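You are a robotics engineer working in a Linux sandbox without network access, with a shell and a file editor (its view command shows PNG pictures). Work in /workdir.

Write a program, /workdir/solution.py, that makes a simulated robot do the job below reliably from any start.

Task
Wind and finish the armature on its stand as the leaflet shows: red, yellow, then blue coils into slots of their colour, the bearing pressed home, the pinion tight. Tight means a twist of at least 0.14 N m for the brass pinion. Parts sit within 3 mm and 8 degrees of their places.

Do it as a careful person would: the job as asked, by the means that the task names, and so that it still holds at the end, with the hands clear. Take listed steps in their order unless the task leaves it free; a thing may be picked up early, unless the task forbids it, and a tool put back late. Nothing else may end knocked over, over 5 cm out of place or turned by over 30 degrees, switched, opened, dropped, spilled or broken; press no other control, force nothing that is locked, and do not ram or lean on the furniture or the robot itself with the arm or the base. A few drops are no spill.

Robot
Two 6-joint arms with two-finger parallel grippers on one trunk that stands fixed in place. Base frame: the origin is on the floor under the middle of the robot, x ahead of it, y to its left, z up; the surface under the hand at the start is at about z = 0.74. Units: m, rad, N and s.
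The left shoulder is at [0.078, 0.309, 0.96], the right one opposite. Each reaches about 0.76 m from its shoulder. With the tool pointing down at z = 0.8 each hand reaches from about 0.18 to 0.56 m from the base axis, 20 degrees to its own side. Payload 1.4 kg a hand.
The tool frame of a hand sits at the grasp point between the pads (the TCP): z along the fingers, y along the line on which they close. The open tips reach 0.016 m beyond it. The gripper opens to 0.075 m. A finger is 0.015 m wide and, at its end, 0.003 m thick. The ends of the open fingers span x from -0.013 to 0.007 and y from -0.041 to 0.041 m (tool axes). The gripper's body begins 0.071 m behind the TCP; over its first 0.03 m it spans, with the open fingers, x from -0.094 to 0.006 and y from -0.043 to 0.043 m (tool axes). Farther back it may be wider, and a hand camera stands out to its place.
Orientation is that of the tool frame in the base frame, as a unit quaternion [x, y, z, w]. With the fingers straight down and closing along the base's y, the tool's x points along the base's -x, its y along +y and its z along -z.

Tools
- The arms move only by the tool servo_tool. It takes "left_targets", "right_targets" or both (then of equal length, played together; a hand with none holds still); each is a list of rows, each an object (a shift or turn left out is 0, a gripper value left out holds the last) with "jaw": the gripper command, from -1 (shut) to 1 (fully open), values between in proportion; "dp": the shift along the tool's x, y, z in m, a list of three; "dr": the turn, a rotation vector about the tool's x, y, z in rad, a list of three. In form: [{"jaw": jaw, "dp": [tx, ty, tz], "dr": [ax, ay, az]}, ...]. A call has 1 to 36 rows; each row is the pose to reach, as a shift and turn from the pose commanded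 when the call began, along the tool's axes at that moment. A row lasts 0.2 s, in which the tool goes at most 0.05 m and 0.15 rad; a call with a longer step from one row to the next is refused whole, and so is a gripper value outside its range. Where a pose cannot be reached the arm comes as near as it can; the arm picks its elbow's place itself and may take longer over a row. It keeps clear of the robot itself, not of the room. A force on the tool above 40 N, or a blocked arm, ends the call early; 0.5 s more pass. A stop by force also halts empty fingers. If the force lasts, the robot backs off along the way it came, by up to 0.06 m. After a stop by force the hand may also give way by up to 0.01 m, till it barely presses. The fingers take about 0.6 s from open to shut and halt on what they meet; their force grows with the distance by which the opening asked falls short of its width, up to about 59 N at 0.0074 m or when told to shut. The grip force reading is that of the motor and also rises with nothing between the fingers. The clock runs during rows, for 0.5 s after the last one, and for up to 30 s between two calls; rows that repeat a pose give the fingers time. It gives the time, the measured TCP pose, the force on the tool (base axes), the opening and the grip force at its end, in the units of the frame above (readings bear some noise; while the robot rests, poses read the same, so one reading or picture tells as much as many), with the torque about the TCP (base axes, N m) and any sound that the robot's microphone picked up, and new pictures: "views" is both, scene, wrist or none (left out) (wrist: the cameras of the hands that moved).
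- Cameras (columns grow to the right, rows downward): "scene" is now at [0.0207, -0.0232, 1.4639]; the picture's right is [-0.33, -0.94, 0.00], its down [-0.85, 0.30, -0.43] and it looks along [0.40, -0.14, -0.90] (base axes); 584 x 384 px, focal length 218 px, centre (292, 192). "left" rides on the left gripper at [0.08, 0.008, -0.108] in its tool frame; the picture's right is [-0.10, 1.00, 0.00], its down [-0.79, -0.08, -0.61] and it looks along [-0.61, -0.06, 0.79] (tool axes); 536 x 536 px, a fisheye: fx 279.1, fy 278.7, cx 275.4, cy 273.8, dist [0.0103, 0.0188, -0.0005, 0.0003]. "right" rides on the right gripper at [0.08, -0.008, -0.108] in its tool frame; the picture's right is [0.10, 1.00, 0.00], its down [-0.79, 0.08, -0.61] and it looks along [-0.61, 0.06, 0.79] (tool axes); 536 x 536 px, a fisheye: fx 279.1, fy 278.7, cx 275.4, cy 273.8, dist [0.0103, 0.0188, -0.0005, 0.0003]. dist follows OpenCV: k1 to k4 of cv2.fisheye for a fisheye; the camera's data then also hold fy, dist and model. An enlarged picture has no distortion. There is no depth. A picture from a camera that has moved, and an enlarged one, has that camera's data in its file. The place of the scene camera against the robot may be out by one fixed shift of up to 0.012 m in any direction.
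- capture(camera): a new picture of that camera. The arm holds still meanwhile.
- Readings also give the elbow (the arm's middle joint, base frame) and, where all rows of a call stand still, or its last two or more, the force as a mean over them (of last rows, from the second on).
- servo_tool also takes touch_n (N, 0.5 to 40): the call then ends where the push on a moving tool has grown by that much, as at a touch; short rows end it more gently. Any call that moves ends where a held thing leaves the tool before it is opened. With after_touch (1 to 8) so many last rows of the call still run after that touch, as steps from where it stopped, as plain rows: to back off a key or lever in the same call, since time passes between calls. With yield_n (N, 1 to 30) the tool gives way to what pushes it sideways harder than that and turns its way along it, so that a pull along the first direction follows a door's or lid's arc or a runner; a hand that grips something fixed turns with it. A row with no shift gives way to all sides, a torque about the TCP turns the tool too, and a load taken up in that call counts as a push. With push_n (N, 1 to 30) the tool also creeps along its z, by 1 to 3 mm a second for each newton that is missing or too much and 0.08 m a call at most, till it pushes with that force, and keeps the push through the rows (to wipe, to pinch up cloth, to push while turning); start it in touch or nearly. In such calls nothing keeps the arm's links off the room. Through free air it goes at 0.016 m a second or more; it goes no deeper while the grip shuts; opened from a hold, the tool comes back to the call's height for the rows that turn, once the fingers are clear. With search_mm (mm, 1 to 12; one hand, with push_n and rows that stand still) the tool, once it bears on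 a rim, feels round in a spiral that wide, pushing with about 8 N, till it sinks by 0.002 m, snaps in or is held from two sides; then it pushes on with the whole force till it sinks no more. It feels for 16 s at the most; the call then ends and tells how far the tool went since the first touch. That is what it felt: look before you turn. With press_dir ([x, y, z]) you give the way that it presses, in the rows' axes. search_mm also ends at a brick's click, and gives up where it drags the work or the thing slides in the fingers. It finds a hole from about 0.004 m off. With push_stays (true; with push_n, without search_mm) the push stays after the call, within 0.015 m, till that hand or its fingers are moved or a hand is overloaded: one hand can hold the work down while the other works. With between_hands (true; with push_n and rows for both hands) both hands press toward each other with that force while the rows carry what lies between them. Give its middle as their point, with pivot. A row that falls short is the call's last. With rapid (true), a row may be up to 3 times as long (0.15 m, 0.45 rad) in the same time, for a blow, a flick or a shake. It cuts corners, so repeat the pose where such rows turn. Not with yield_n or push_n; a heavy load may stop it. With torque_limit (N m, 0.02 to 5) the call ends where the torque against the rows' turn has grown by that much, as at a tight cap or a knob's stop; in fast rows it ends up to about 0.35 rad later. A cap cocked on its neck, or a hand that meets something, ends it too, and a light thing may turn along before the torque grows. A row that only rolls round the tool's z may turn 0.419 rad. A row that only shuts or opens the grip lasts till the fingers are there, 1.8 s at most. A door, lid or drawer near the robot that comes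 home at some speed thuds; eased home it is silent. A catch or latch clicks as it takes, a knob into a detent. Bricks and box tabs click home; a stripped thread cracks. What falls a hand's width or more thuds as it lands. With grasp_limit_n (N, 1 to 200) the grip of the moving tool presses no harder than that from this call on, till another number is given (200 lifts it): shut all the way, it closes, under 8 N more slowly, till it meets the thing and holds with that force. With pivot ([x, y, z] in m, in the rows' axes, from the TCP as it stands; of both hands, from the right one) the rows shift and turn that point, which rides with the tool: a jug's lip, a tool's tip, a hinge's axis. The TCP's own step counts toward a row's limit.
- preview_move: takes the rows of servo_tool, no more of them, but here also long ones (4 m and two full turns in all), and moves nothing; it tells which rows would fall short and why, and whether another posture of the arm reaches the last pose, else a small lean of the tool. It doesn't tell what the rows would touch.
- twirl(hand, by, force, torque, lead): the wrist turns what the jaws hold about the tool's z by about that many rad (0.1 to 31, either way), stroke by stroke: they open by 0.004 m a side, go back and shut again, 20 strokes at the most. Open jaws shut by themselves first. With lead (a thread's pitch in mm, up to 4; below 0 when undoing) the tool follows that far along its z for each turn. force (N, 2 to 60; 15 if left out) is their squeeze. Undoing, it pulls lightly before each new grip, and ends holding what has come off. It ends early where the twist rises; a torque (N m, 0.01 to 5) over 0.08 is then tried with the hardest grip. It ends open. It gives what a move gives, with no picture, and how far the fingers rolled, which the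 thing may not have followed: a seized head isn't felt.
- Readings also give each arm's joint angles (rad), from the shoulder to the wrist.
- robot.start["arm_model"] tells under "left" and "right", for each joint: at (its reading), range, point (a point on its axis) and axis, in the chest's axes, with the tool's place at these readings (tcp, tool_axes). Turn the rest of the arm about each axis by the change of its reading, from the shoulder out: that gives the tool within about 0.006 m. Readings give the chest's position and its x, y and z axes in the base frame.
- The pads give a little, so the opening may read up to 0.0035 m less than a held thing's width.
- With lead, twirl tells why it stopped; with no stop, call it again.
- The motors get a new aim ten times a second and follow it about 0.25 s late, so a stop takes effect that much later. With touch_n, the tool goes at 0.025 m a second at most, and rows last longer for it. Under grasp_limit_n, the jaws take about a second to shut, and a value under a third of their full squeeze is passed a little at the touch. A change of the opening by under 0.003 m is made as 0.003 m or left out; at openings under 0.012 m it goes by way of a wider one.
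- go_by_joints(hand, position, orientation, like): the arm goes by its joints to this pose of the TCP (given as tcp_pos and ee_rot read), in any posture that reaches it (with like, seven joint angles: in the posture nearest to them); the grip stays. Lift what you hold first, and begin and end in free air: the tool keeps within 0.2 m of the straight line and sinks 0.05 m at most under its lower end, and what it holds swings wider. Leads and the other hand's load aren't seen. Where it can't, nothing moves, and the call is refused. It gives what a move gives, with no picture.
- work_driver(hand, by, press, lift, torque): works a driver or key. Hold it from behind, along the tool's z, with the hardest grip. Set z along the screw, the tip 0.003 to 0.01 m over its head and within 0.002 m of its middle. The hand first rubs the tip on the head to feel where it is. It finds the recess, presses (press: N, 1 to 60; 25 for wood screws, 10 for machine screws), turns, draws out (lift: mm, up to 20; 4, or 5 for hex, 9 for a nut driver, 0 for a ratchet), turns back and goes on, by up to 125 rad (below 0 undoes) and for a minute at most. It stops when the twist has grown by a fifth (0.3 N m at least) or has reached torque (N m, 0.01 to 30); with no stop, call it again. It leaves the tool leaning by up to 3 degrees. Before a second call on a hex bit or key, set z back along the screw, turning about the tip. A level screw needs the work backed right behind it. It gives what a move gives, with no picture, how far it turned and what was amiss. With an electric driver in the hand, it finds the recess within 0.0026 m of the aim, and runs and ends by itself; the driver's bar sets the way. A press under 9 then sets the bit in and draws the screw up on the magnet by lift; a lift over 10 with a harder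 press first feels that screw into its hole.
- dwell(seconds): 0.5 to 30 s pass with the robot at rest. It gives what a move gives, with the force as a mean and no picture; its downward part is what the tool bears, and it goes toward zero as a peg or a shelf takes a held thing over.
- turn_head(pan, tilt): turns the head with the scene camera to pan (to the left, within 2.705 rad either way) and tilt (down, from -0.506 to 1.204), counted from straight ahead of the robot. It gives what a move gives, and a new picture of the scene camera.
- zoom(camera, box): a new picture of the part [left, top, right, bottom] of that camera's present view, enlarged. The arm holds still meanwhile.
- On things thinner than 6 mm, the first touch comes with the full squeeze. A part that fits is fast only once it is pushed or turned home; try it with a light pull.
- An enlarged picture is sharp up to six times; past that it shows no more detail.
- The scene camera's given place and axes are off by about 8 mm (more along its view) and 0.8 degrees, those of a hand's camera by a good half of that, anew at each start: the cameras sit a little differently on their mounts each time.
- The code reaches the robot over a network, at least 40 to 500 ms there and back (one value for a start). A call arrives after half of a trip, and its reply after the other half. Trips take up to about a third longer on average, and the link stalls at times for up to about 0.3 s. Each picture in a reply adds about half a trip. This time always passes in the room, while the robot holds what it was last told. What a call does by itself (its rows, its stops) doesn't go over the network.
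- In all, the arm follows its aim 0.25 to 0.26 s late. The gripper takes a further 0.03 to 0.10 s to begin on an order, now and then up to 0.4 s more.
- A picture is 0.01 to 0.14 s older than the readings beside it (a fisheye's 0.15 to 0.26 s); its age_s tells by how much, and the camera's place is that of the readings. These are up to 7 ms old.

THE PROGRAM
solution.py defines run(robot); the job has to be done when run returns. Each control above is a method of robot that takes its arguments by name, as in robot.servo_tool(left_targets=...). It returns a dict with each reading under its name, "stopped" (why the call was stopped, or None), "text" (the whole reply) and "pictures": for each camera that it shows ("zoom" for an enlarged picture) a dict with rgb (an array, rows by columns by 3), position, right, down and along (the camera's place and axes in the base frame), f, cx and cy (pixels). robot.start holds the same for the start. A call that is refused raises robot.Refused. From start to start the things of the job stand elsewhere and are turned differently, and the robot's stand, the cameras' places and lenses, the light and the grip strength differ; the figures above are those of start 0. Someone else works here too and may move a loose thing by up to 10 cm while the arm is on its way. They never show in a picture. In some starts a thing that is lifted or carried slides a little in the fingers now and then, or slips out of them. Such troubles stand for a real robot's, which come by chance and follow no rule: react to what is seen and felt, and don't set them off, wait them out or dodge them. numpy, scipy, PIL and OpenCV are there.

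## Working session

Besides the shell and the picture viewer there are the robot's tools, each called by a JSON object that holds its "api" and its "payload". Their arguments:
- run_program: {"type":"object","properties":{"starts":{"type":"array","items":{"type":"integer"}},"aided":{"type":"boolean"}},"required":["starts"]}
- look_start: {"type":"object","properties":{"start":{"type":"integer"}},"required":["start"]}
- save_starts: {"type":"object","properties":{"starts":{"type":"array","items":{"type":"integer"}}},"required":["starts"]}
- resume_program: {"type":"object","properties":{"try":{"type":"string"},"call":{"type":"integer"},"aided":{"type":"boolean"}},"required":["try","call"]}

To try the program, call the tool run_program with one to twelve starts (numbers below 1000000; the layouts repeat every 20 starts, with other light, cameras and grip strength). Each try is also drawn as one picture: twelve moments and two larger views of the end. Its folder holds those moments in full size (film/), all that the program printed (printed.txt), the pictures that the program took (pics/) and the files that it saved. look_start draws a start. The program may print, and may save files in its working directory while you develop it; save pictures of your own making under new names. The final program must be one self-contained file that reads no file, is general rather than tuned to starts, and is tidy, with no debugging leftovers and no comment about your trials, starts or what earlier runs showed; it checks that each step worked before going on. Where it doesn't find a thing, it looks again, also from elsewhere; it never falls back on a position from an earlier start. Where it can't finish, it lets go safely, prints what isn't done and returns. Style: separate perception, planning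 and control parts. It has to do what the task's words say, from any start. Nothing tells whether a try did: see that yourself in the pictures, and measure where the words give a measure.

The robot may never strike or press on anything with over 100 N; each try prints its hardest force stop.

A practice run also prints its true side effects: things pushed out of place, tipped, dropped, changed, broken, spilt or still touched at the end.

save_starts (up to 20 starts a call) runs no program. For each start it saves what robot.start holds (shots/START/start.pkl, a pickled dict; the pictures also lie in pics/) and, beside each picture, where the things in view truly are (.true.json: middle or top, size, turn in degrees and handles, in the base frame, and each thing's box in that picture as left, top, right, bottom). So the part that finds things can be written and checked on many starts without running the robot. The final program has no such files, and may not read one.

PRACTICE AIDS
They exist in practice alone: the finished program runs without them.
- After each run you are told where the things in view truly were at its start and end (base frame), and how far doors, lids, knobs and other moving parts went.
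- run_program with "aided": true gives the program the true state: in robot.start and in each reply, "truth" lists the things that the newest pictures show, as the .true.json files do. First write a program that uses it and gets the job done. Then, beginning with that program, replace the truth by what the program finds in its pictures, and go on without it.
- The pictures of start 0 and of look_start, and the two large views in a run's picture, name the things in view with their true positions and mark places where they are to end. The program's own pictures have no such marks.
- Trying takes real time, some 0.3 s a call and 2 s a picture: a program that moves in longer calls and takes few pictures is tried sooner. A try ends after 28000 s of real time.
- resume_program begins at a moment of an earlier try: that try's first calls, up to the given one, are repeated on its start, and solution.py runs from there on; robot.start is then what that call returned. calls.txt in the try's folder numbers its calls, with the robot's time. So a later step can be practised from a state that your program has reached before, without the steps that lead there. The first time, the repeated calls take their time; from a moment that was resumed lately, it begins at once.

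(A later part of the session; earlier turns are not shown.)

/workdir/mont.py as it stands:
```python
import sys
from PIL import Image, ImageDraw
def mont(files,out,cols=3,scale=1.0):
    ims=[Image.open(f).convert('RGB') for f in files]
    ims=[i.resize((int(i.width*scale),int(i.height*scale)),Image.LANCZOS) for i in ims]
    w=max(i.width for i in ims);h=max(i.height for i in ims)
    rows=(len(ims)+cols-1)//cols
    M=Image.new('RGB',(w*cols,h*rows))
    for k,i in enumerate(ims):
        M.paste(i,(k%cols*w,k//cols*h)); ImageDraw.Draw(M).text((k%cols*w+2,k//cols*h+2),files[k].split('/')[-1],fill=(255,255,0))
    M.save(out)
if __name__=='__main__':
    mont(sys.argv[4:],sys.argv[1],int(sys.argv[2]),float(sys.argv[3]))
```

{"api": "run_program", "payload": {"starts": [0,5]}}

```text
start 0: the program ran to its end; ended at 345 s after 247 calls; force stops 0; side effects: none; picture: runs/007_start0/film.png
truly, at the start (base frame, m): unwound core middle [0.53, -0.26, 0.828], turned -70.0 degrees; red sleeved coil middle [0.495, 0.038, 0.768], turned 0.0 degrees; red sleeved coil middle [0.495, 0.08, 0.768], turned 0.0 degrees; yellow sleeved coil middle [0.495, 0.122, 0.772], turned 0.0 degrees; yellow sleeved coil middle [0.495, 0.164, 0.772], turned 0.0 degrees; blue sleeved coil middle [0.495, 0.206, 0.776], turned 0.0 degrees; blue sleeved coil middle [0.495, 0.248, 0.776], turned 0.0 degrees; binding band middle [0.587, -0.376, 0.746], turned -82.0 degrees; shaft collar middle [0.541, -0.127, 0.744], turned -74.0 degrees; cooling fan middle [0.365, -0.255, 0.745], turned -73.0 degrees; ball bearing middle [0.405, -0.44, 0.744], turned -118.0 degrees; brass pinion middle [0.394, -0.352, 0.749], turned -117.0 degrees
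truly, at the end (base frame, m): unwound core middle [0.53, -0.26, 0.828], turned -70.0 degrees; red sleeved coil middle [0.495, 0.038, 0.768], turned 0.0 degrees; red sleeved coil middle [0.495, 0.08, 0.768], turned 0.0 degrees; yellow sleeved coil middle [0.495, 0.122, 0.772], turned 0.0 degrees; yellow sleeved coil middle [0.495, 0.164, 0.772], turned 0.0 degrees; blue sleeved coil middle [0.495, 0.206, 0.776], turned 0.0 degrees; blue sleeved coil middle [0.495, 0.248, 0.776], turned 0.0 degrees; binding band middle [0.587, -0.376, 0.746], turned -82.0 degrees; shaft collar middle [0.541, -0.127, 0.744], turned -74.0 degrees; cooling fan middle [0.365, -0.255, 0.745], turned -73.0 degrees; ball bearing middle [0.405, -0.44, 0.744], turned -118.0 degrees; brass pinion middle [0.394, -0.352, 0.749], turned -117.0 degrees; leaflet middle [0.801, -0.17, 0.873], turned -84.0 degrees

start 5: the program ran to its end; ended at 278 s after 247 calls; force stops 0; side effects: none; picture: runs/007_start5/film.png
truly, at the start (base frame, m): unwound core middle [0.53, -0.26, 0.828], turned -70.0 degrees; red sleeved coil middle [0.495, 0.038, 0.768], turned 0.0 degrees; red sleeved coil middle [0.495, 0.08, 0.768], turned 0.0 degrees; yellow sleeved coil middle [0.495, 0.122, 0.772], turned 0.0 degrees; yellow sleeved coil middle [0.495, 0.164, 0.772], turned 0.0 degrees; blue sleeved coil middle [0.495, 0.206, 0.776], turned 0.0 degrees; blue sleeved coil middle [0.495, 0.248, 0.776], turned 0.0 degrees; binding band middle [0.515, -0.349, 0.746], turned -82.0 degrees; shaft collar middle [0.564, -0.095, 0.744], turned -79.0 degrees; cooling fan middle [0.346, -0.284, 0.745], turned -125.0 degrees; ball bearing middle [0.494, -0.441, 0.744], turned -101.0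 degrees; brass pinion middle [0.637, -0.397, 0.749], turned -63.0 degrees
truly, at the end (base frame, m): unwound core middle [0.53, -0.26, 0.828], turned -70.0 degrees; red sleeved coil middle [0.495, 0.038, 0.768], turned 0.0 degrees; red sleeved coil middle [0.495, 0.08, 0.768], turned 0.0 degrees; yellow sleeved coil middle [0.495, 0.122, 0.772], turned 0.0 degrees; yellow sleeved coil middle [0.495, 0.164, 0.772], turned 0.0 degrees; blue sleeved coil middle [0.495, 0.206, 0.776], turned 0.0 degrees; blue sleeved coil middle [0.495, 0.248, 0.776], turned 0.0 degrees; binding band middle [0.515, -0.349, 0.746], turned -82.0 degrees; shaft collar middle [0.564, -0.095, 0.744], turned -79.0 degrees; cooling fan middle [0.346, -0.284, 0.745], turned -125.0 degrees; ball bearing middle [0.494, -0.441, 0.744], turned -101.0 degrees; brass pinion middle [0.637, -0.397, 0.749], turned -63.0 degrees; leaflet middle [0.778, -0.132, 0.873], turned -75.0 degrees
```

```bash
cd /workdir; ls; ls src dev runs; cat src/00_head.py src/10_geometry.py src/50_kinematics.py; cat dev/e4.py
```

```text
dev
mont.py
pics
runs
shots
solution.py
src
start0
view
dev:
an3.py
base0.py
cal.py
cal1.py
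cal2.py
cal3.py
corefr.pkl
dv.py
e1.py
e2.py
e3.py
e4.py
enum1.py
kin0.py
standfr.pkl

runs:
002_start1
003_start0
004_start0
005_start0
006_start0
006_start5
007_start0
007_start5

src:
00_head.py
10_geometry.py
20_fit.py
30_shapes.py
50_kinematics.py
"""Winds and finishes an armature on its stand."""

from functools import cached_property, partial

import cv2
import numpy as np
from scipy.ndimage import maximum_filter1d
from scipy.spatial.transform import Rotation


# ======================================================================================
# Geometry: a pose is a 4 x 4 matrix, lengths are in metres
# ======================================================================================

MM = 1e-3
DEG = np.pi / 180
X, Y, Z = np.eye(3)
ORIGIN = np.zeros(3)


def rotation(vector):
    return Rotation.from_rotvec(np.asarray(vector, float)).as_matrix()


def rotation_vector(matrix):
    return Rotation.from_matrix(matrix).as_rotvec()


def pose(position=ORIGIN, axes=np.eye(3)):
    result = np.eye(4)
    result[:3, :3], result[:3, 3] = axes, position
    return result


def inverse(frame):
    return pose(-frame[:3, :3].T @ frame[:3, 3], frame[:3, :3].T)


def apply(frame, points):
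    return np.asarray(points) @ frame[:3, :3].T + frame[:3, 3]


def upright(position, heading=0.0):
    return pose(position, rotation(heading * Z))


def shifted(frame, shift):
    return pose(frame[:3, 3] + shift, frame[:3, :3])


def nudged(frame, step):
    """The frame shifted by step[:3] and turned about its origin by step[3:] (outer axes)."""
    return pose(frame[:3, 3] + step[:3], rotation(step[3:]) @ frame[:3, :3])


def difference(goal, frame):
    """The step that nudges frame onto goal."""
    return np.r_[goal[:3, 3] - frame[:3, 3], rotation_vector(goal[:3, :3] @ frame[:3, :3].T)]


def unit(vectors):
    return vectors / (np.linalg.norm(vectors, axis=-1, keepdims=True) + 1e-12)


def norm(vector):
    return float(np.linalg.norm(vector))


def wrap(angle, period=2 * np.pi):
    return (angle + period / 2) % period - period / 2


def heading_of(frame):
    return np.arctan2(frame[1, 0], frame[0, 0])


def lean_of(frame):
    return np.arccos(np.clip(frame[2, 2], -1, 1))


def radial(angles):
    angles = np.asarray(angles, float)
    return np.stack([np.cos(angles), np.sin(angles), np.zeros_like(angles)], -1)


def rectangle(half_x, half_y, height=0.0):
    return np.array([[half_x, half_y, height], [-half_x, half_y, height],
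                     [-half_x, -half_y, height], [half_x, -half_y, height]], float)


def rings(*profile, count=72):
    """The corners of a body of revolution, from its (radius, height) profile."""
    out = radial(np.arange(count) * 2 * np.pi / count)
    return np.vstack([out * radius + height * Z for radius, height in profile])


# ======================================================================================
# Planning: the arm's kinematics
# ======================================================================================

JOINTS = [0, 1, 3, 4, 5, 6]


class Kinematics:
    """One arm's six joints, from the model that the robot gives at the start."""

    def __init__(self, start, side):
        model, chest = start["arm_model"][side], np.array(start["chest position"])
        self.home = np.array(model["at"])[JOINTS]
        self.low, self.high = np.array(model["range"])[JOINTS].T
        self.points = np.array(model["point"])[JOINTS] + chest
        self.axes = unit(np.array(model["axis"])[JOINTS])
        self.crosses = [np.cross(np.eye(3), axis) for axis in self.axes]
        self.tool = pose(model["tcp"] + chest, Rotation.from_matrix(np.transpose(model["tool_axes"])).as_matrix())

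    def chain(self, joints):
        """The tool's pose and its Jacobian."""
        link, axes, points = np.eye(4), [], []
        for axis, cross, point, angle in zip(self.axes, self.crosses, self.points, joints - self.home):
            axes.append(link[:3, :3] @ axis)
            points.append(apply(link, point))
            turn = np.eye(3) + np.sin(angle) * cross + (1 - np.cos(angle)) * cross @ cross
            link = link @ pose(point - turn @ point, turn)
        tool = link @ self.tool
        return tool, np.vstack([np.cross(axes, tool[:3, 3] - np.array(points)).T, np.transpose(axes)])

    def forward(self, joints):
        return self.chain(joints)[0]

    def bearing(self, point):
        """The direction in which the arm reaches out to this point."""
        way = point - self.points[0]
        return np.arctan2(way[1], way[0])

    def solve(self, goal, joints=None):
        """The joint angles for a tool pose, limits aside, or None where the arm is too short."""
        if joints is None:
            bearing = self.bearing(goal[:3, 3])
            turn = wrap(np.arctan2(-goal[0, 1], goal[1, 1]) - bearing)
            joints = np.array([self.axes[0, 2] * bearing, 0.6, 1.3, 1.0, np.pi / 2, np.sign(self.axes[5, 2]) * turn])
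        for _ in range(30):
            tool, jacobian = self.chain(joints)
            error = difference(goal, tool)
            if np.abs(error).max() < 1e-6:
                return joints
            step = np.linalg.solve(jacobian.T @ jacobian + 1e-6 * np.eye(6), jacobian.T @ error)
            joints = joints + step * min(1.0, 0.5 / np.abs(step).max())
        return None

    def margin(self, joints):
        """How far the joints are from their nearest limit; the stretched elbow counts as one."""
        if joints is None:
            return -np.pi
        return min((joints - self.low).min(), (self.high - joints).min(), joints[2] - 0.3)


def hand_axes(heading, tilt):
    """Fingers down, the camera looking along heading, the tips swung ahead by tilt."""
    return rotation(heading * Z) @ rotation(-tilt * Y) @ np.diag([-1.0, 1.0, -1.0])


import pickle
def run(robot):
    h='right'; K=Kinematics(robot.start,h); cmd=K.home.copy(); last=robot.start; rec=[]
    def meas(r):
        q=np.array(r[h+'_joint angles'])[JOINTS]; T,J=K.chain(q)
        e=difference(pose(r[h+'_tcp_pos'],Rotation.from_quat(r[h+'_ee_rot']).as_matrix()),T)
        w=np.r_[[1/0.1e-3]*3,[1/0.6e-3]*3]; A=np.vstack([J*w[:,None],np.eye(6)/0.3e-3])
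        return q+np.linalg.lstsq(A,np.r_[e*w,np.zeros(6)],rcond=None)[0]
    def send(qs,tag):
        nonlocal cmd,last
        B=inverse(K.forward(cmd)); rows=[]
        for q in qs:
            T=B@K.forward(q); rows.append(dict(dp=list(T[:3,3]),dr=list(rotation_vector(T[:3,:3]))))
        q0=meas(last); last=robot.servo_tool(**{h+'_targets':rows}); cmd=qs[-1]
        rec.append((tag,q0,meas(last),np.array(qs),np.r_[last[h+'_force'],last[h+'_torque']],last['clock']))
    goal=K.solve(pose([0.43,-0.105,0.88],hand_axes(20*DEG,15*DEG)))
    send([cmd+(goal-cmd)*(i+1)/14 for i in range(14)],'go')
    C=np.array([0,-5.5,-5,0,0,0])*1e-3; L=np.array([9,33,20,24,20,17])*1e-3; PRE=np.array([4,0,0,0,7,7])*1e-3
    rng=np.random.default_rng(1)
    send([meas(last)+C+PRE],'relax')
    for n in (1,2):
        for k in range(60):
            q=meas(last); d=rng.uniform(-5,12,6)*1e-3; s=np.where(rng.random(6)<0.5+(goal-q)/0.06,1,-1)
            push=q+C+s*(L+d)
            send([push]*n+[q+s*np.maximum(d,0)+C+PRE],('pulse',n,s,d))
            send([meas(last)+C+PRE],'relax')
    for k in range(5):
        send([cmd]*10,'rest')
    pickle.dump(rec,open('rec.pkl','wb'))
```

```bash
cd /workdir; cat src/20_fit.py src/30_shapes.py; cat dev/dv.py dev/cal.py dev/cal2.py
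```

```text
# ======================================================================================
# Perception: pictures, and fitting the outline of a known shape to them
# ======================================================================================

class View:
    """A white-balanced picture with its camera."""

    def __init__(self, picture, white=np.ones(3)):
        self.rgb = cv2.GaussianBlur(picture["rgb"].astype(np.float32), (0, 0), 0.7)
        self.rgb *= (white.mean() / white).astype(np.float32)
        axes = np.column_stack([picture["right"], picture["down"], picture["along"]])
        self.pose = pose(picture["position"], Rotation.from_matrix(axes).as_matrix())
        self.focal = np.array([picture["f"], picture.get("fy", picture["f"])])
        self.centre = np.array([picture["cx"], picture["cy"]]) - 0.5
        self.dist = picture["dist"] if picture.get("model") == "fisheye" else None
        self.size = np.array(self.rgb.shape[1::-1])

    @cached_property
    def hsv(self):
        return to_hsv(self.rgb)

    @property
    def eye(self):
        return self.pose[:3, 3]

    def project(self, points):
        local = (np.asarray(points) - self.eye) @ self.pose[:3, :3]
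        if self.dist is None:
            return self.centre + self.focal * local[..., :2] / np.maximum(local[..., 2:], 1e-4)
        off_axis = np.linalg.norm(local[..., :2], axis=-1, keepdims=True) + 1e-12
        angle = np.arctan2(off_axis, local[..., 2:])
        bent = angle * np.polyval(np.r_[self.dist[::-1], 1.0], angle ** 2)
        return self.centre + self.focal * bent * local[..., :2] / off_axis

    def ray(self, pixels):
        flat = (np.asarray(pixels, float) - self.centre) / self.focal
        if self.dist is not None:
            bent = np.linalg.norm(flat, axis=-1, keepdims=True) + 1e-12
            angle = bent
            for _ in range(8):
                angle = bent / np.polyval(np.r_[self.dist[::-1], 1.0], angle ** 2)
            flat = flat / bent * np.tan(np.minimum(angle, 1.5))
        return unit(np.concatenate([flat, np.ones_like(flat[..., :1])], -1)) @ self.pose[:3, :3].T

    def on_level(self, pixels, height):
        """Where the rays of these pixels meet the level plane at this height."""
        rays = self.ray(pixels)
        return self.eye + rays * (height - self.eye[2]) / np.minimum(rays[..., 2:], -1e-3)

    def shows(self, pixels, border=4):
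        return np.all((pixels > border) & (pixels < self.size - 1 - border), axis=-1)

    def pixels_per_metre(self, point):
        side = unit(np.cross(point - self.eye, self.pose[:3, 1])) * MM
        return norm(self.project(point + side) - self.project(point)) / MM

    def sample(self, pixels):
        grid = pixels.astype(np.float32)
        return cv2.remap(self.rgb, grid[..., 0], grid[..., 1], cv2.INTER_LINEAR, borderMode=cv2.BORDER_REPLICATE)

    def colours_at(self, pixels):
        index = np.clip(np.rint(pixels).astype(int), 0, self.size - 1)
        return self.hsv[index[..., 1], index[..., 0]]


def to_hsv(rgb):
    return cv2.cvtColor(np.ascontiguousarray(rgb, np.float32), cv2.COLOR_RGB2HSV)


def colour(hue, spread, least, most=1.0, darkest=14.0):
    """A test on HSV values for a range of hue and saturation."""
    def test(hsv):
        return ((np.abs(wrap(hsv[..., 0] - hue, 360.0)) <= spread) & (hsv[..., 1] >= least)
                & (hsv[..., 1] <= most) & (hsv[..., 2] >= darkest))
    return test


def border_of(inside):
    """An edge test: this colour on the inner side and another on the outer."""
    return lambda a, b: inside(a) & ~inside(b)


def between(inside, outside):
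    return lambda a, b: inside(a) & outside(b)


def brighter(ratio, inside=None):
    """An edge test: the inner side is brighter by this ratio (darker, for a ratio under 1)."""
    def test(a, b):
        step = a[..., 2] > ratio * b[..., 2] if ratio > 1 else a[..., 2] < ratio * b[..., 2]
        return step if inside is None else step & inside(a)
    return test


class Outline:
    """Points on the visible edges of a shape, in its own frame, as seen from an eye.

    Each point has the edge's direction, a direction into the inner side and a colour test.
    Sizes are given in millimetres.
    """

    def __init__(self, eye):
        self.eye = eye / MM
        self.tests, self.rows = [], []

    def add(self, points, along, inward, test):
        if test not in self.tests:
            self.tests.append(test)
        kind = np.full((len(points), 1), self.tests.index(test))
        self.rows.append(np.hstack([points, np.broadcast_to(along, points.shape),
                                    np.broadcast_to(inward, points.shape), kind]))

    def line(self, start, end, inward, test, gap=1.5):
        start, end = np.asarray(start, float), np.asarray(end, float)
        count = max(1, int(round(norm(end - start) / gap)))
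        share = (np.arange(count)[:, None] + 0.5) / count
        self.add(start + share * (end - start), unit(end - start), inward, test)

    def loop(self, corners, test, gap=1.5, trim=0.1):
        """A flat convex face; the edges stop short of its corners."""
        corners = np.asarray(corners, float)
        for start, end in zip(corners, np.roll(corners, -1, 0)):
            cut = trim * (end - start)
            self.line(start + cut, end - cut, unit(corners.mean(0) - (start + end) / 2), test, gap)

    def silhouette(self, corners, test, count=60):
        """The rim of the convex body that these corners span."""
        middle = corners.mean(0)
        ahead = unit(middle - self.eye)
        side = unit(np.cross(ahead, Z + 0.01 * X))
        seen = (corners - self.eye) @ np.column_stack([side, np.cross(ahead, side), ahead])
        flat = (seen[:, :2] / seen[:, 2:] * 1e3).astype(np.float32)
        order = cv2.convexHull(flat, returnPoints=False).ravel()
        order = np.roll(order, -order.argmin())
        order = np.r_[order, order[0]]
        run = np.r_[0, np.cumsum(np.linalg.norm(np.diff(flat[order].astype(float), axis=0), axis=1))]
        spots = np.interp((np.arange(count) + 0.5) / count * run[-1], run, np.arange(len(order)))
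        starts, ends = corners[order[spots.astype(int)]], corners[order[spots.astype(int) + 1]]
        points = starts + (spots % 1)[:, None] * (ends - starts)
        self.add(points, unit(ends - starts), unit(middle - points), test)

    def circle(self, radius, height, test, inward=(-1, 0), side=0, count=60):
        """A level circle; inward is (outward, upward); side 1 or -1 keeps its near or far part."""
        out = radial((np.arange(count) + 0.5) * 2 * np.pi / count)
        if side:
            out = out[side * (out @ self.eye - radius) > 0.1 * norm(self.eye[:2])]
        self.add(out * radius + height * Z, np.cross(Z, out), inward[0] * out + inward[1] * Z, test)

    def flanks(self, radius, low, high, test, gap=1.5):
        """The two straight sides of an upright cylinder."""
        distance = norm(self.eye[:2])
        if distance > 1.5 * radius:
            for sign in (-1, 1):
                out = radial(np.arctan2(self.eye[1], self.eye[0]) + sign * np.arccos(radius / distance))
                self.line(out * radius + low * Z, out * radius + high * Z, -out, test, gap)

    def hide(self, radius, low, high):
        """Drops the points so far that lie behind this upright cylinder."""
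        rows = np.vstack(self.rows)
        start, way = rows[:, :3], self.eye - rows[:, :3]
        square = (way[:, :2] ** 2).sum(1) + 1e-9
        nearest = -(start[:, :2] * way[:, :2]).sum(1) / square
        half = np.sqrt(np.maximum(nearest ** 2 - ((start[:, :2] ** 2).sum(1) - radius ** 2) / square, 0))
        levels = (np.array([[low], [high]]) - start[:, 2]) / (way[:, 2] + 1e-9)
        enter = np.maximum(np.maximum(nearest - half, levels.min(0)), 0)
        leave = np.minimum(np.minimum(nearest + half, levels.max(0)), 1)
        self.rows = [rows[leave <= enter]]


class Probes:
    """The outline of a shape laid over a view: short scan lines across its edges."""

    SIDE = 3

    def __init__(self, view, shape, frame):
        outline = shape(apply(inverse(frame), view.eye))
        rows = np.vstack(outline.rows)
        points = rows[:, :3] * MM
        pixels, along, inward = (view.project(apply(frame, points + 0.1 * MM * way))
                                 for way in (0, rows[:, 3:6], rows[:, 6:9]))
        along = along - pixels
        step = 0.1 * MM * view.pixels_per_metre(frame[:3, 3])
        normals = unit(along[:, ::-1] * (1, -1))
        facing = ((inward - pixels) * normals).sum(1)
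        keep = view.shows(pixels) & (np.linalg.norm(along, axis=1) > 0.15 * step) & (np.abs(facing) > 0.08 * step)
        self.view, self.tests, self.kinds = view, outline.tests, rows[keep, 9]
        self.points, self.pixels = points[keep], pixels[keep]
        self.normals = (-np.sign(facing)[:, None] * normals)[keep]

    def passes(self, inner, outer):
        passed = np.zeros(inner.shape[:-1], bool)
        for kind, test in enumerate(self.tests):
            rows = self.kinds == kind
            passed[rows] = test(inner[rows], outer[rows])
        return passed

    def best_shift(self, reach, stride):
        """The shift in the picture, within reach, at which most colour tests pass, and their share."""
        steps = np.arange(-(reach // stride), reach // stride + 1) * stride
        shifts = np.stack(np.meshgrid(steps, steps), -1).reshape(-1, 2)
        if not len(self.points):
            return np.zeros(2), 0.0
        spots, side = self.pixels[:, None] + shifts, max(stride, 2.0) * self.normals[:, None]
        score = self.passes(self.view.colours_at(spots - side), self.view.colours_at(spots + side)).mean(0)
        score = cv2.GaussianBlur(score.reshape(len(steps), -1), (0, 0), 0.6).ravel()
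        return shifts[score.argmax()], score.max()

    def scan(self, reach):
        """Finds along each scan line the colour steps that pass its test, as offsets in pixels."""
        self.offsets = np.full((len(self.points), 1), 1e3)
        if not len(self.points):
            return
        steps = np.arange(-reach - self.SIDE, reach + self.SIDE + 1)
        lines = self.pixels[:, None] + steps[:, None] * self.normals[:, None]
        across = self.normals[:, None, ::-1] * (1, -1)
        profile = sum(self.view.sample(lines + k * across) for k in (-1.2, 0, 1.2)) / 3
        slope = np.pad(profile[:, 2:] - profile[:, :-2], ((0, 0), (1, 1), (0, 0)))
        slope = np.linalg.norm(slope - 0.6 * slope.mean(-1, keepdims=True), axis=-1)
        before, here, after = (slope[:, self.SIDE + k:len(steps) - self.SIDE + k] for k in (-1, 0, 1))
        hsv = to_hsv(profile)
        found = (here >= before) & (here > after) & (here > 1.5)
        found &= here > 0.6 * maximum_filter1d(slope, 7, axis=1)[:, self.SIDE:-self.SIDE]
        found &= self.passes(hsv[:, :-2 * self.SIDE], hsv[:, 2 * self.SIDE:]) & self.view.shows(lines[:, self.SIDE:-self.SIDE])
        peak = 0.5 * (before - after) / np.minimum(before - 2 * here + after, -1e-6)
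        self.offsets = np.where(found, steps[self.SIDE:-self.SIDE] + peak, 1e3)

    def offsets_at(self, frame):
        return ((self.view.project(apply(frame, self.points)) - self.pixels) * self.normals).sum(1)

    def misses(self, frame):
        """How far each point lies from the nearest step on its scan line."""
        gaps = self.offsets - self.offsets_at(frame)[:, None]
        return gaps[np.arange(len(gaps)), np.abs(gaps).argmin(1)]


class Fit:
    """A fitted pose, the share of the outline that supports it in each view, and its doubt."""

    def __init__(self, frame, shares, doubt):
        self.pose, self.shares, self.doubt = frame, shares, doubt
        self.share = float(np.mean(shares))


def spread(shift, lean, turn):
    """How far a pose may be from its guess: in millimetres, and degrees of lean and of turn."""
    return np.r_[np.broadcast_to(shift, 3) * MM, lean * DEG, lean * DEG, turn * DEG]


def slide_onto(view, shape, guess, reach):
    """The guess moved across the view, by up to reach, to where its outline matches best."""
    scale = view.pixels_per_metre(guess[:3, 3])
    pixels = max(reach * scale, 4.0)
    shift, score = Probes(view, shape, guess).best_shift(pixels, float(np.clip(pixels / 16, 1.5, 5)))
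    ray = view.ray(view.project(guess[:3, 3]) + shift)
    return pose(view.eye + ray * norm(guess[:3, 3] - view.eye), guess[:3, :3]), score


def fit_shape(views, shape, guess, leeway, reach=2 * MM, start=None):
    """The pose at which the shape's outline lies on the edges in the views.

    The leeway holds it to the guess along the shape's own axes; reach is how far edges are sought.
    """
    frame = guess if start is None else start
    to_own = np.kron(np.eye(2), guess[:3, :3].T) / leeway[:, None]
    for share_of_reach in (1.0, 0.5, 0.25, 0.0):
        probes = [Probes(view, shape, frame) for view in views]
        widths = [max(2.5, share_of_reach * reach * view.pixels_per_metre(frame[:3, 3])) for view in views]
        for probe, width in zip(probes, widths):
            probe.scan(int(width) + 2)
        slopes = [np.column_stack([(probe.offsets_at(nudged(frame, 1e-5 * e)) - probe.offsets_at(frame)) / 1e-5
                                   for e in np.eye(6)]) for probe in probes]
        for narrowing in (1.2, 1.0, 0.8, 0.7, 0.6):
            normal, pull = to_own.T @ to_own, to_own.T @ to_own @ difference(guess, frame)
            for probe, slope, width in zip(probes, slopes, widths):
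                misses = probe.misses(frame)
                weights = np.maximum(1 - (misses / (narrowing * width)) ** 2, 0) ** 2 / max(1.0, 0.4 * width) ** 2
                normal += slope.T @ (weights[:, None] * slope)
                pull += slope.T @ (weights * misses)
            frame = nudged(frame, np.linalg.solve(normal, pull))
    shares = [np.mean(np.abs(probe.misses(frame)) < 1.2) if len(probe.points) > 10 else 0.0 for probe in probes]
    return Fit(frame, shares, np.sqrt(np.diag(np.linalg.inv(normal))))


# ======================================================================================
# Perception: the shapes of the things (millimetres, each in its own frame, z up)
# ======================================================================================

is_red = colour(0, 13, 0.45)
is_yellow = colour(50, 10, 0.55)
is_blue = colour(222, 14, 0.45)
is_stand_blue = colour(203, 22, 0.17, 0.75)
COIL_COLOURS = {"red": is_red, "yellow": is_yellow, "blue": is_blue}

STAND_EDGE = border_of(is_stand_blue)
ON_STAND = border_of(lambda hsv: ~is_stand_blue(hsv))
BOSS_FOOT = brighter(0.9, is_stand_blue)
BOSS_RIM = brighter(1.15, is_stand_blue)


def stand_shape(eye):
    """Origin on the bench under the socket; the socket's slot runs along y."""
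    outline = Outline(eye)
    outline.silhouette(np.vstack([rectangle(50 - dx, 60 - dy, z) for dx, dy, z in (
        (0, 2.5, 0), (2.5, 0, 0), (0, 2.5, 6.9), (2.5, 0, 6.9), (1.8, 1.8, 10.6))]), STAND_EDGE, 150)
    for corner in rectangle(38, 48):
        outline.silhouette(corner + rings((4.2, 10.6), (4.2, 13.2), (3.6, 13.8), count=6)[:, [1, 0, 2]], ON_STAND, 18)
    outline.hide(20, 0, 40)
    outline.circle(20.1, 10.6, BOSS_FOOT, (0, 1), side=1)
    outline.circle(20.1, 32.1, BOSS_RIM, side=1)
    outline.silhouette(np.vstack([rectangle(10.5 - cut, 14.9 - cut, z) for cut, z in ((0, 32.3), (0, 39.7), (2.5, 42.2))]),
                       ON_STAND, 50)
    return outline


# dev helpers: loads src modules into one namespace
import glob,pickle,json,os,sys
for _f in sorted(glob.glob('/workdir/src/*.py')): exec(compile(open(_f).read(),_f,'exec'))
np.set_printoptions(precision=3,suppress=True,linewidth=200)
def loadpic(path):
    if path.endswith('.pkl'): return pickle.load(open(path,'rb'))
    d=json.load(open(path[:-4]+'.json')); d={k:(np.array(v) if isinstance(v,list) else v) for k,v in d.items()}
    d['rgb']=cv2.imread(path)[...,::-1].copy(); return d
def overlay(view,items,scale=2,gain=1.3,crop=None):
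    im=np.clip(view.rgb*gain,0,255).astype(np.uint8)
    im=cv2.resize(im,None,fx=scale,fy=scale,interpolation=cv2.INTER_CUBIC)
    allp=[]
    for shape,frame in items:
        p=Probes(view,shape,frame); p.scan(5); m=p.misses(frame) if len(p.points) else []
        for uv,mm in zip(p.pixels,m):
            c=(0,255,0) if abs(mm)<1.2 else (255,160,0) if abs(mm)<6 else (255,0,255)
            cv2.circle(im,tuple(np.rint(((uv+0.5)*scale-0.5)*8).astype(int)),int(8*1.2),c,-1,cv2.LINE_AA,3)
        allp.append(p.pixels)
    if crop and sum(map(len,allp)):
        a=np.vstack(allp)*scale; lo=np.maximum(a.min(0)-crop,0).astype(int); hi=(a.max(0)+crop).astype(int)
        im=im[lo[1]:hi[1],lo[0]:hi[0]]
    return im
def sheet(ims,out='/workdir/view/a.png',cols=3,size=None,labels=None):
    if size: ims=[cv2.resize(i,None,fx=size/max(i.shape[:2]),fy=size/max(i.shape[:2]),interpolation=cv2.INTER_AREA) for i in ims]
    h=max(i.shape[0] for i in ims); w=max(i.shape[1] for i in ims); rows=(len(ims)+cols-1)//cols
    M=np.zeros((h*rows,w*cols,3),np.uint8)
    for k,i in enumerate(ims):
        M[k//cols*h:k//cols*h+i.shape[0],k%cols*w:k%cols*w+i.shape[1]]=i
        if labels: cv2.putText(M,str(labels[k]),(k%cols*w+3,k//cols*h+14),0,0.45,(255,255,0),1,cv2.LINE_AA)
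    cv2.imwrite(out,M[...,::-1])
exec(open('/workdir/dev/dv.py').read())
def calibrate(views,make,P,free,frames,iters=6,reach=1.5*MM,lee=None,sig=2.0):
    lee=spread(20,10,10) if lee is None else lee
    P0=dict(P)
    for it in range(iters):
        rr=reach*(1 if it<iters/2 else 0.4)
        frames=[fit_shape([v],make(P),f,lee,rr).pose for v,f in zip(views,frames)]
        n=len(free); A=np.eye(n)/sig**2; b=np.array([(P0[k]-P[k])/sig**2 for k in free])*0
        for v,f in zip(views,frames):
            pr=Probes(v,make(P),f); w=max(2.5,rr*v.pixels_per_metre(f[:3,3])); pr.scan(int(w)+2); m=pr.misses(f)
            W=np.maximum(1-(m/w)**2,0)**2
            Jp=np.column_stack([(pr.offsets_at(nudged(f,1e-5*e))-pr.offsets_at(f))/1e-5 for e in np.eye(6)])
            Jd=[]
            for k in free:
                for eps in (1e-2,-1e-2,1e-3,-1e-3,1e-4,-1e-4):
                    Q=dict(P);Q[k]+=eps; q=Probes(v,make(Q),f)
                    if len(q.pixels)==len(pr.pixels) and np.abs(q.pixels-pr.pixels).max()<0.3: break
                Jd.append(np.clip(((q.pixels-pr.pixels)*pr.normals).sum(1)/eps,-30,30))
            Jd=np.column_stack(Jd)
            H=Jp.T@(W[:,None]*Jp)+np.kron(np.eye(2),f[:3,:3])@np.diag(1/lee**2)@np.kron(np.eye(2),f[:3,:3]).T; C=Jd.T@(W[:,None]*Jp); Hi=np.linalg.inv(H)
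            A+=Jd.T@(W[:,None]*Jd)-C@Hi@C.T; b+=Jd.T@(W*m)-C@Hi@(Jp.T@(W*m))
        d=np.linalg.solve(A,b)
        for k,x in zip(free,d): P[k]+=x
    sd=np.sqrt(np.diag(np.linalg.inv(A)))
    print({k:'%.2f+-%.2f'%(P[k],s*0.4) for k,s in zip(free,sd)})
    fits=[fit_shape([v],make(P),f,lee,reach*0.4) for v,f in zip(views,frames)]
    for f in fits: print(f.pose[:3,3]*1e3,np.degrees(rotation_vector(f.pose[:3,:3])),'%.2f'%f.share,f.doubt[:3]*1e3,np.degrees(f.doubt[3:]))
    return [f.pose for f in fits]
def measure(view,frame,uv,plane='side'):
    """pixel -> (radius,z) on the plane through the axis facing the eye"""
    F=inverse(frame); e=apply(F,view.eye); d=view.ray(np.array(uv,float))@F[:3,:3].T
    if plane=='side':
        n=unit(np.r_[e[:2],0]); p=e-d*(e@n)/(d@n); return np.array([p@np.cross(Z,n),p[2]])*1e3
    p=e+d*(plane*MM-e[2])/d[2]; return p*1e3
W0=np.array([135.,134,123])
exec(open('/workdir/dev/cal.py').read())
COL=[colour(0,14,0.45),colour(50,10,0.55),colour(222,14,0.45)]
BO=[border_of(c) for c in COL]; HO=[lambda a,b,c=c: c(b)&(a[...,2]<0.75*b[...,2]) for c in COL]
def make(P):
    def shape(eye):
        o=Outline(eye)
        for k in range(12):
            R=rotation((75+30*k)*DEG*Z); c=k//2%3; out=R[:,0]
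            el=o.eye[2]/norm(o.eye)
            if el>0.25:
                for sy in (-1,1):
                    o.line(R@[P['ri']+3,sy*P['w'],0],R@[P['ro']-1.5,sy*P['w'],0],-sy*R[:,1],BO[c],1.3)
                o.line(R@[P['ri'],-3.5,0],R@[P['ri'],3.5,0],out,BO[c],1.3)
            if el>0.5: o.loop((rectangle(P['ha'],P['hb'],P['hz'])+P['rs']*X)@R.T,HO[c],1.5,0.15)
            if out@(o.eye-30*out)>0.3*norm(o.eye[:2]):
                for sy in (-1,1):
                    o.line(R@[P['R'],sy*P['sw'],-2],R@[P['R'],sy*P['sw'],P['low']+1],-sy*R[:,1],BO[c],2)
                o.line(R@[P['R'],-1.7,P['low']],R@[P['R'],1.7,P['low']],Z,BO[c],1)
        o.hide(7,0,70)
        return o
    return shape
P=dict(ri=17.5,ro=29.5,w=4.5,ha=3.5,hb=2.3,hz=-2,rs=23.5,R=30,sw=2.5,low=-26)
if __name__=='__main__':
    views=[View(loadpic(f'runs/005_start0/core{i}.pkl'),W0) for i in (0,1,2,3,5)]+[View(loadpic(f),W0) for f in ('runs/004_start0/pics/020_zoom.png','runs/004_start0/pics/012_zoom.png','runs/003_start0/pics/015_zoom.png')]
    fr=[]
    for v in views:
        best=None
        for a in (12,16,20,24):
            g,s=slide_onto(v,make(P),upright([0.53,-0.26,0.84],a*DEG),0.02); f=fit_shape([v],make(P),g,spread(20,6,6),3*MM)
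            if best is None or f.share>best.share: best=f
        print(best.share); fr.append(best.pose)
    fr=calibrate(views,make,P,[k for k in P if k not in ('R','ro')],fr,10,1.5*MM)
    sheet([overlay(v,[(make(P),f)],crop=20) for v,f in zip(views,fr)],size=400,cols=4)
    pickle.dump(fr,open('dev/corefr.pkl','wb'))
```

```bash
cd /workdir; cat > dev/an7.py <<'E'
exec(open('/workdir/dev/dv.py').read())
for run in ('007_start0','007_start5'):
    rec=pickle.load(open(f'runs/{run}/rec.pkl','rb'))
    for n in (1,2):
        D=[];M=[];R=[]
        for i,r in enumerate(rec):
            if isinstance(r[0],tuple) and r[0][1]==n:
                s,d=r[0][2:]; D.append(d); M.append(s*(r[2]-r[1])); R.append(s*(rec[i+1][2]-rec[i+1][1]))
        D,M,R=[np.array(a)*1e3 for a in (D,M,R)]
        print(run,'rows',n)
        for j in range(6):
            out=[]
            for lo,hi in ((-5,-2),(-2,1),(1,4),(4,8),(8,12)):
                k=(D[:,j]>=lo)&(D[:,j]<hi); out.append('%5.1f±%.1f'%(M[k,j].mean(),M[k,j].std()))
            print('  J%d'%(j+1),' '.join(out),' relax %.2f±%.2f'%(R[:,j].mean(),R[:,j].std()))
    print([np.round((r[2]-r[1])*1e3,2) for r in rec[-2:]], rec[-1][5], rec[3][5]-rec[2][5], rec[4][5]-rec[3][5])
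E
python3 dev/an7.py
```

```text
007_start0 rows 1
  J1  -0.1±1.0  -0.8±1.2   0.6±1.5   3.0±0.8   5.3±1.4  relax -0.94±1.13
  J2   0.2±0.5   0.2±0.4   0.3±0.5   0.6±0.5   0.8±0.6  relax -0.24±0.37
  J3  -0.1±0.6  -0.1±0.3   0.1±0.2   0.8±1.4   1.1±2.0  relax -0.18±0.41
  J4   0.0±0.2  -0.0±0.1   0.1±0.3   0.2±0.5   1.1±1.8  relax -0.08±0.22
  J5   0.3±0.6   0.1±0.8   1.0±0.8   1.8±1.7   3.8±1.5  relax -0.41±0.70
  J6   0.4±1.2  -0.3±0.8   0.2±0.6   0.6±0.9   2.9±2.4  relax -0.40±0.74
007_start0 rows 2
  J1  -0.2±1.1   0.0±0.4   1.0±1.1   2.4±1.4   6.7±2.0  relax -0.38±0.69
  J2   0.3±0.4   0.2±0.7   1.4±2.0   4.3±1.9   8.4±2.4  relax -0.21±0.40
  J3   0.0±0.3   0.9±1.4   2.0±3.1   4.6±4.7   7.9±4.3  relax -0.16±0.44
  J4   0.8±1.0   0.4±0.6   1.4±2.1   2.8±2.1   6.2±3.4  relax -0.03±0.35
  J5   0.2±0.9   0.4±1.6   1.9±1.6   4.5±2.1   7.4±1.6  relax -0.12±0.53
  J6  -0.3±0.6   1.0±1.2   1.9±1.4   5.1±2.0   7.8±2.4  relax -0.03±0.39
[array([ 0.05, -0.18, -0.21, -0.03, -0.02,  0.01]), array([-0.  , -0.12, -0.04,  0.04,  0.  , -0.  ])] 345.1 1.2000000000000002 1.3999999999999995
007_start5 rows 1
  J1  -0.1±0.3  -0.5±1.1   0.5±0.9   2.6±1.1   5.6±1.6  relax -1.21±1.27
  J2   0.1±0.6  -0.1±0.2   0.1±0.2   0.4±0.5   0.9±0.6  relax -0.18±0.34
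  J3   0.4±0.6   0.3±1.0   0.4±0.6   0.8±1.1   2.5±2.1  relax -0.13±0.58
  J4   0.2±0.8   0.6±0.8   0.1±0.6   1.6±1.6   3.4±2.6  relax -0.16±0.52
  J5   0.0±0.2   0.4±0.7   0.5±1.0   1.8±1.3   3.8±1.0  relax -0.33±0.77
  J6  -0.0±0.3  -0.1±0.5   0.7±0.8   0.5±0.7   2.8±2.0  relax -0.18±0.54
007_start5 rows 2
  J1  -0.1±0.9  -0.0±0.3   1.3±1.3   2.4±1.6   6.5±2.8  relax -0.49±0.75
  J2   0.3±0.5   1.1±1.5   3.3±2.5   3.8±3.1  11.0±2.0  relax -0.16±0.41
  J3   0.6±1.8   1.1±1.2   1.2±2.3   4.3±3.6   8.3±6.9  relax -0.22±0.57
  J4   0.5±0.6   1.6±2.5   3.0±3.9   6.1±3.6   7.0±3.8  relax -0.06±0.30
  J5   0.3±0.5   0.0±1.0   1.5±1.3   3.0±1.8   5.1±1.4  relax -0.27±0.65
  J6   0.0±0.4   0.2±0.5   0.7±0.9   3.4±1.9   6.0±2.7  relax -0.18±0.44
[array([ 0.22,  0.46, -1.36,  0.43, -0.  , -0.37]), array([ 0.29, -0.2 , -0.16,  0.03,  0.03,  1.65])] 278.1 1.0 1.0999999999999996
```

View /workdir/start0/pics/000_scene.png

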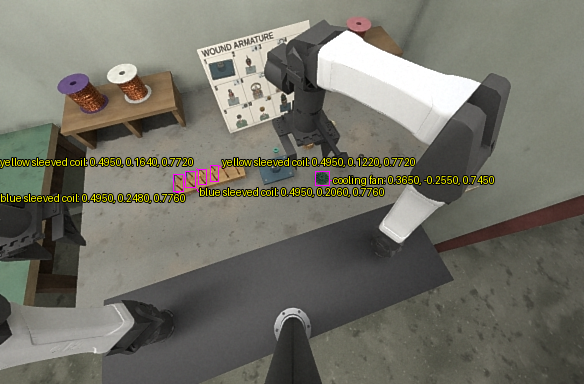

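```bash
cd /workdir; python3 mont.py view/a.png 3 0.9 runs/004_start0/pics/025_left.png runs/004_start0/pics/026_zoom.png runs/004_start0/pics/030_left.png runs/004_start0/pics/031_zoom.png runs/004_start0/pics/032_zoom.png runs/005_start0/core1.png; python3 mont.py view/b.png 2 1.3 runs/003_start0/pics/01[4-7]_zoom.png; cat shots/0/pics/*scene*.true.json | head -c 1500; ls runs/003_start0/pics runs/004_start0/pics | tr '\n' ' '
```

```text
{"time_s": 0.0, "things": [{"name": "unwound core", "centre": [0.53, -0.26, 0.828], "size": [0.06, 0.06, 0.161], "yaw": -70.0, "tilt": 0, "foot_top_z": [0.748, 0.909]}, {"name": "red sleeved coil", "centre": [0.495, 0.038, 0.768], "size": [0.051, 0.009, 0.045], "yaw": 0.0, "tilt": 2, "foot_top_z": [0.746, 0.791]}, {"name": "red sleeved coil", "centre": [0.495, 0.08, 0.768], "size": [0.051, 0.009, 0.045], "yaw": 0.0, "tilt": 2, "foot_top_z": [0.746, 0.791]}, {"name": "yellow sleeved coil", "centre": [0.495, 0.122, 0.772], "size": [0.051, 0.009, 0.053], "yaw": 0.0, "tilt": 2, "foot_top_z": [0.746, 0.799], "box": [210, 165, 218, 181]}, {"name": "yellow sleeved coil", "centre": [0.495, 0.164, 0.772], "size": [0.051, 0.009, 0.053], "yaw": 0.0, "tilt": 2, "foot_top_z": [0.746, 0.799], "box": [198, 169, 206, 184]}, {"name": "blue sleeved coil", "centre": [0.495, 0.206, 0.776], "size": [0.051, 0.009, 0.061], "yaw": 0.0, "tilt": 2, "foot_top_z": [0.746, 0.807], "box": [185, 171, 195, 187]}, {"name": "blue sleeved coil", "centre": [0.495, 0.248, 0.776], "size": [0.051, 0.009, 0.061], "yaw": 0.0, "tilt": 2, "foot_top_z": [0.746, 0.807], "box": [173, 174, 183, 191]}, {"name": "binding band", "centre": [0.587, -0.376, 0.746], "size": [0.059, 0.059, 0.012], "yaw": -82.0, "tilt": 0, "foot_top_z": [0.74, 0.752]}, {"name": "shaft collar", "centre": [0.541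, -0.127, 0.744], "size": [0.02, 0.02, 0.008], "yaw": -74.0, "tilt": 0, "foot_top_z": [0.74, 0.748]}, {"name": "cooling fan", "centre": [0.3runs/003_start0/pics: 000_left.json 000_left.png 000_right.json 000_right.png 000_scene.json 000_scene.png 002_scene.json 002_scene.png 003_zoom.json 003_zoom.png 004_zoom.json 004_zoom.png 005_zoom.json 005_zoom.png 006_zoom.json 006_zoom.png 007_zoom.json 007_zoom.png 008_zoom.json 008_zoom.png 009_zoom.json 009_zoom.png 011_zoom.json 011_zoom.png 012_zoom.json 012_zoom.png 013_zoom.json 013_zoom.png 014_zoom.json 014_zoom.png 015_zoom.json 015_zoom.png 016_zoom.json 016_zoom.png 017_zoom.json 017_zoom.png  runs/004_start0/pics: 000_left.json 000_left.png 000_right.json 000_right.png 000_scene.json 000_scene.png 003_right.json 003_right.png 004_zoom.json 004_zoom.png 005_zoom.json 005_zoom.png 011_right.json 011_right.png 012_zoom.json 012_zoom.png 013_zoom.json 013_zoom.png 014_zoom.json 014_zoom.png 019_right.json 019_right.png 020_zoom.json 020_zoom.png 025_left.json 025_left.png 026_zoom.json 026_zoom.png 030_left.json 030_left.png 031_zoom.json 031_zoom.png 032_zoom.json 032_zoom.png 
```

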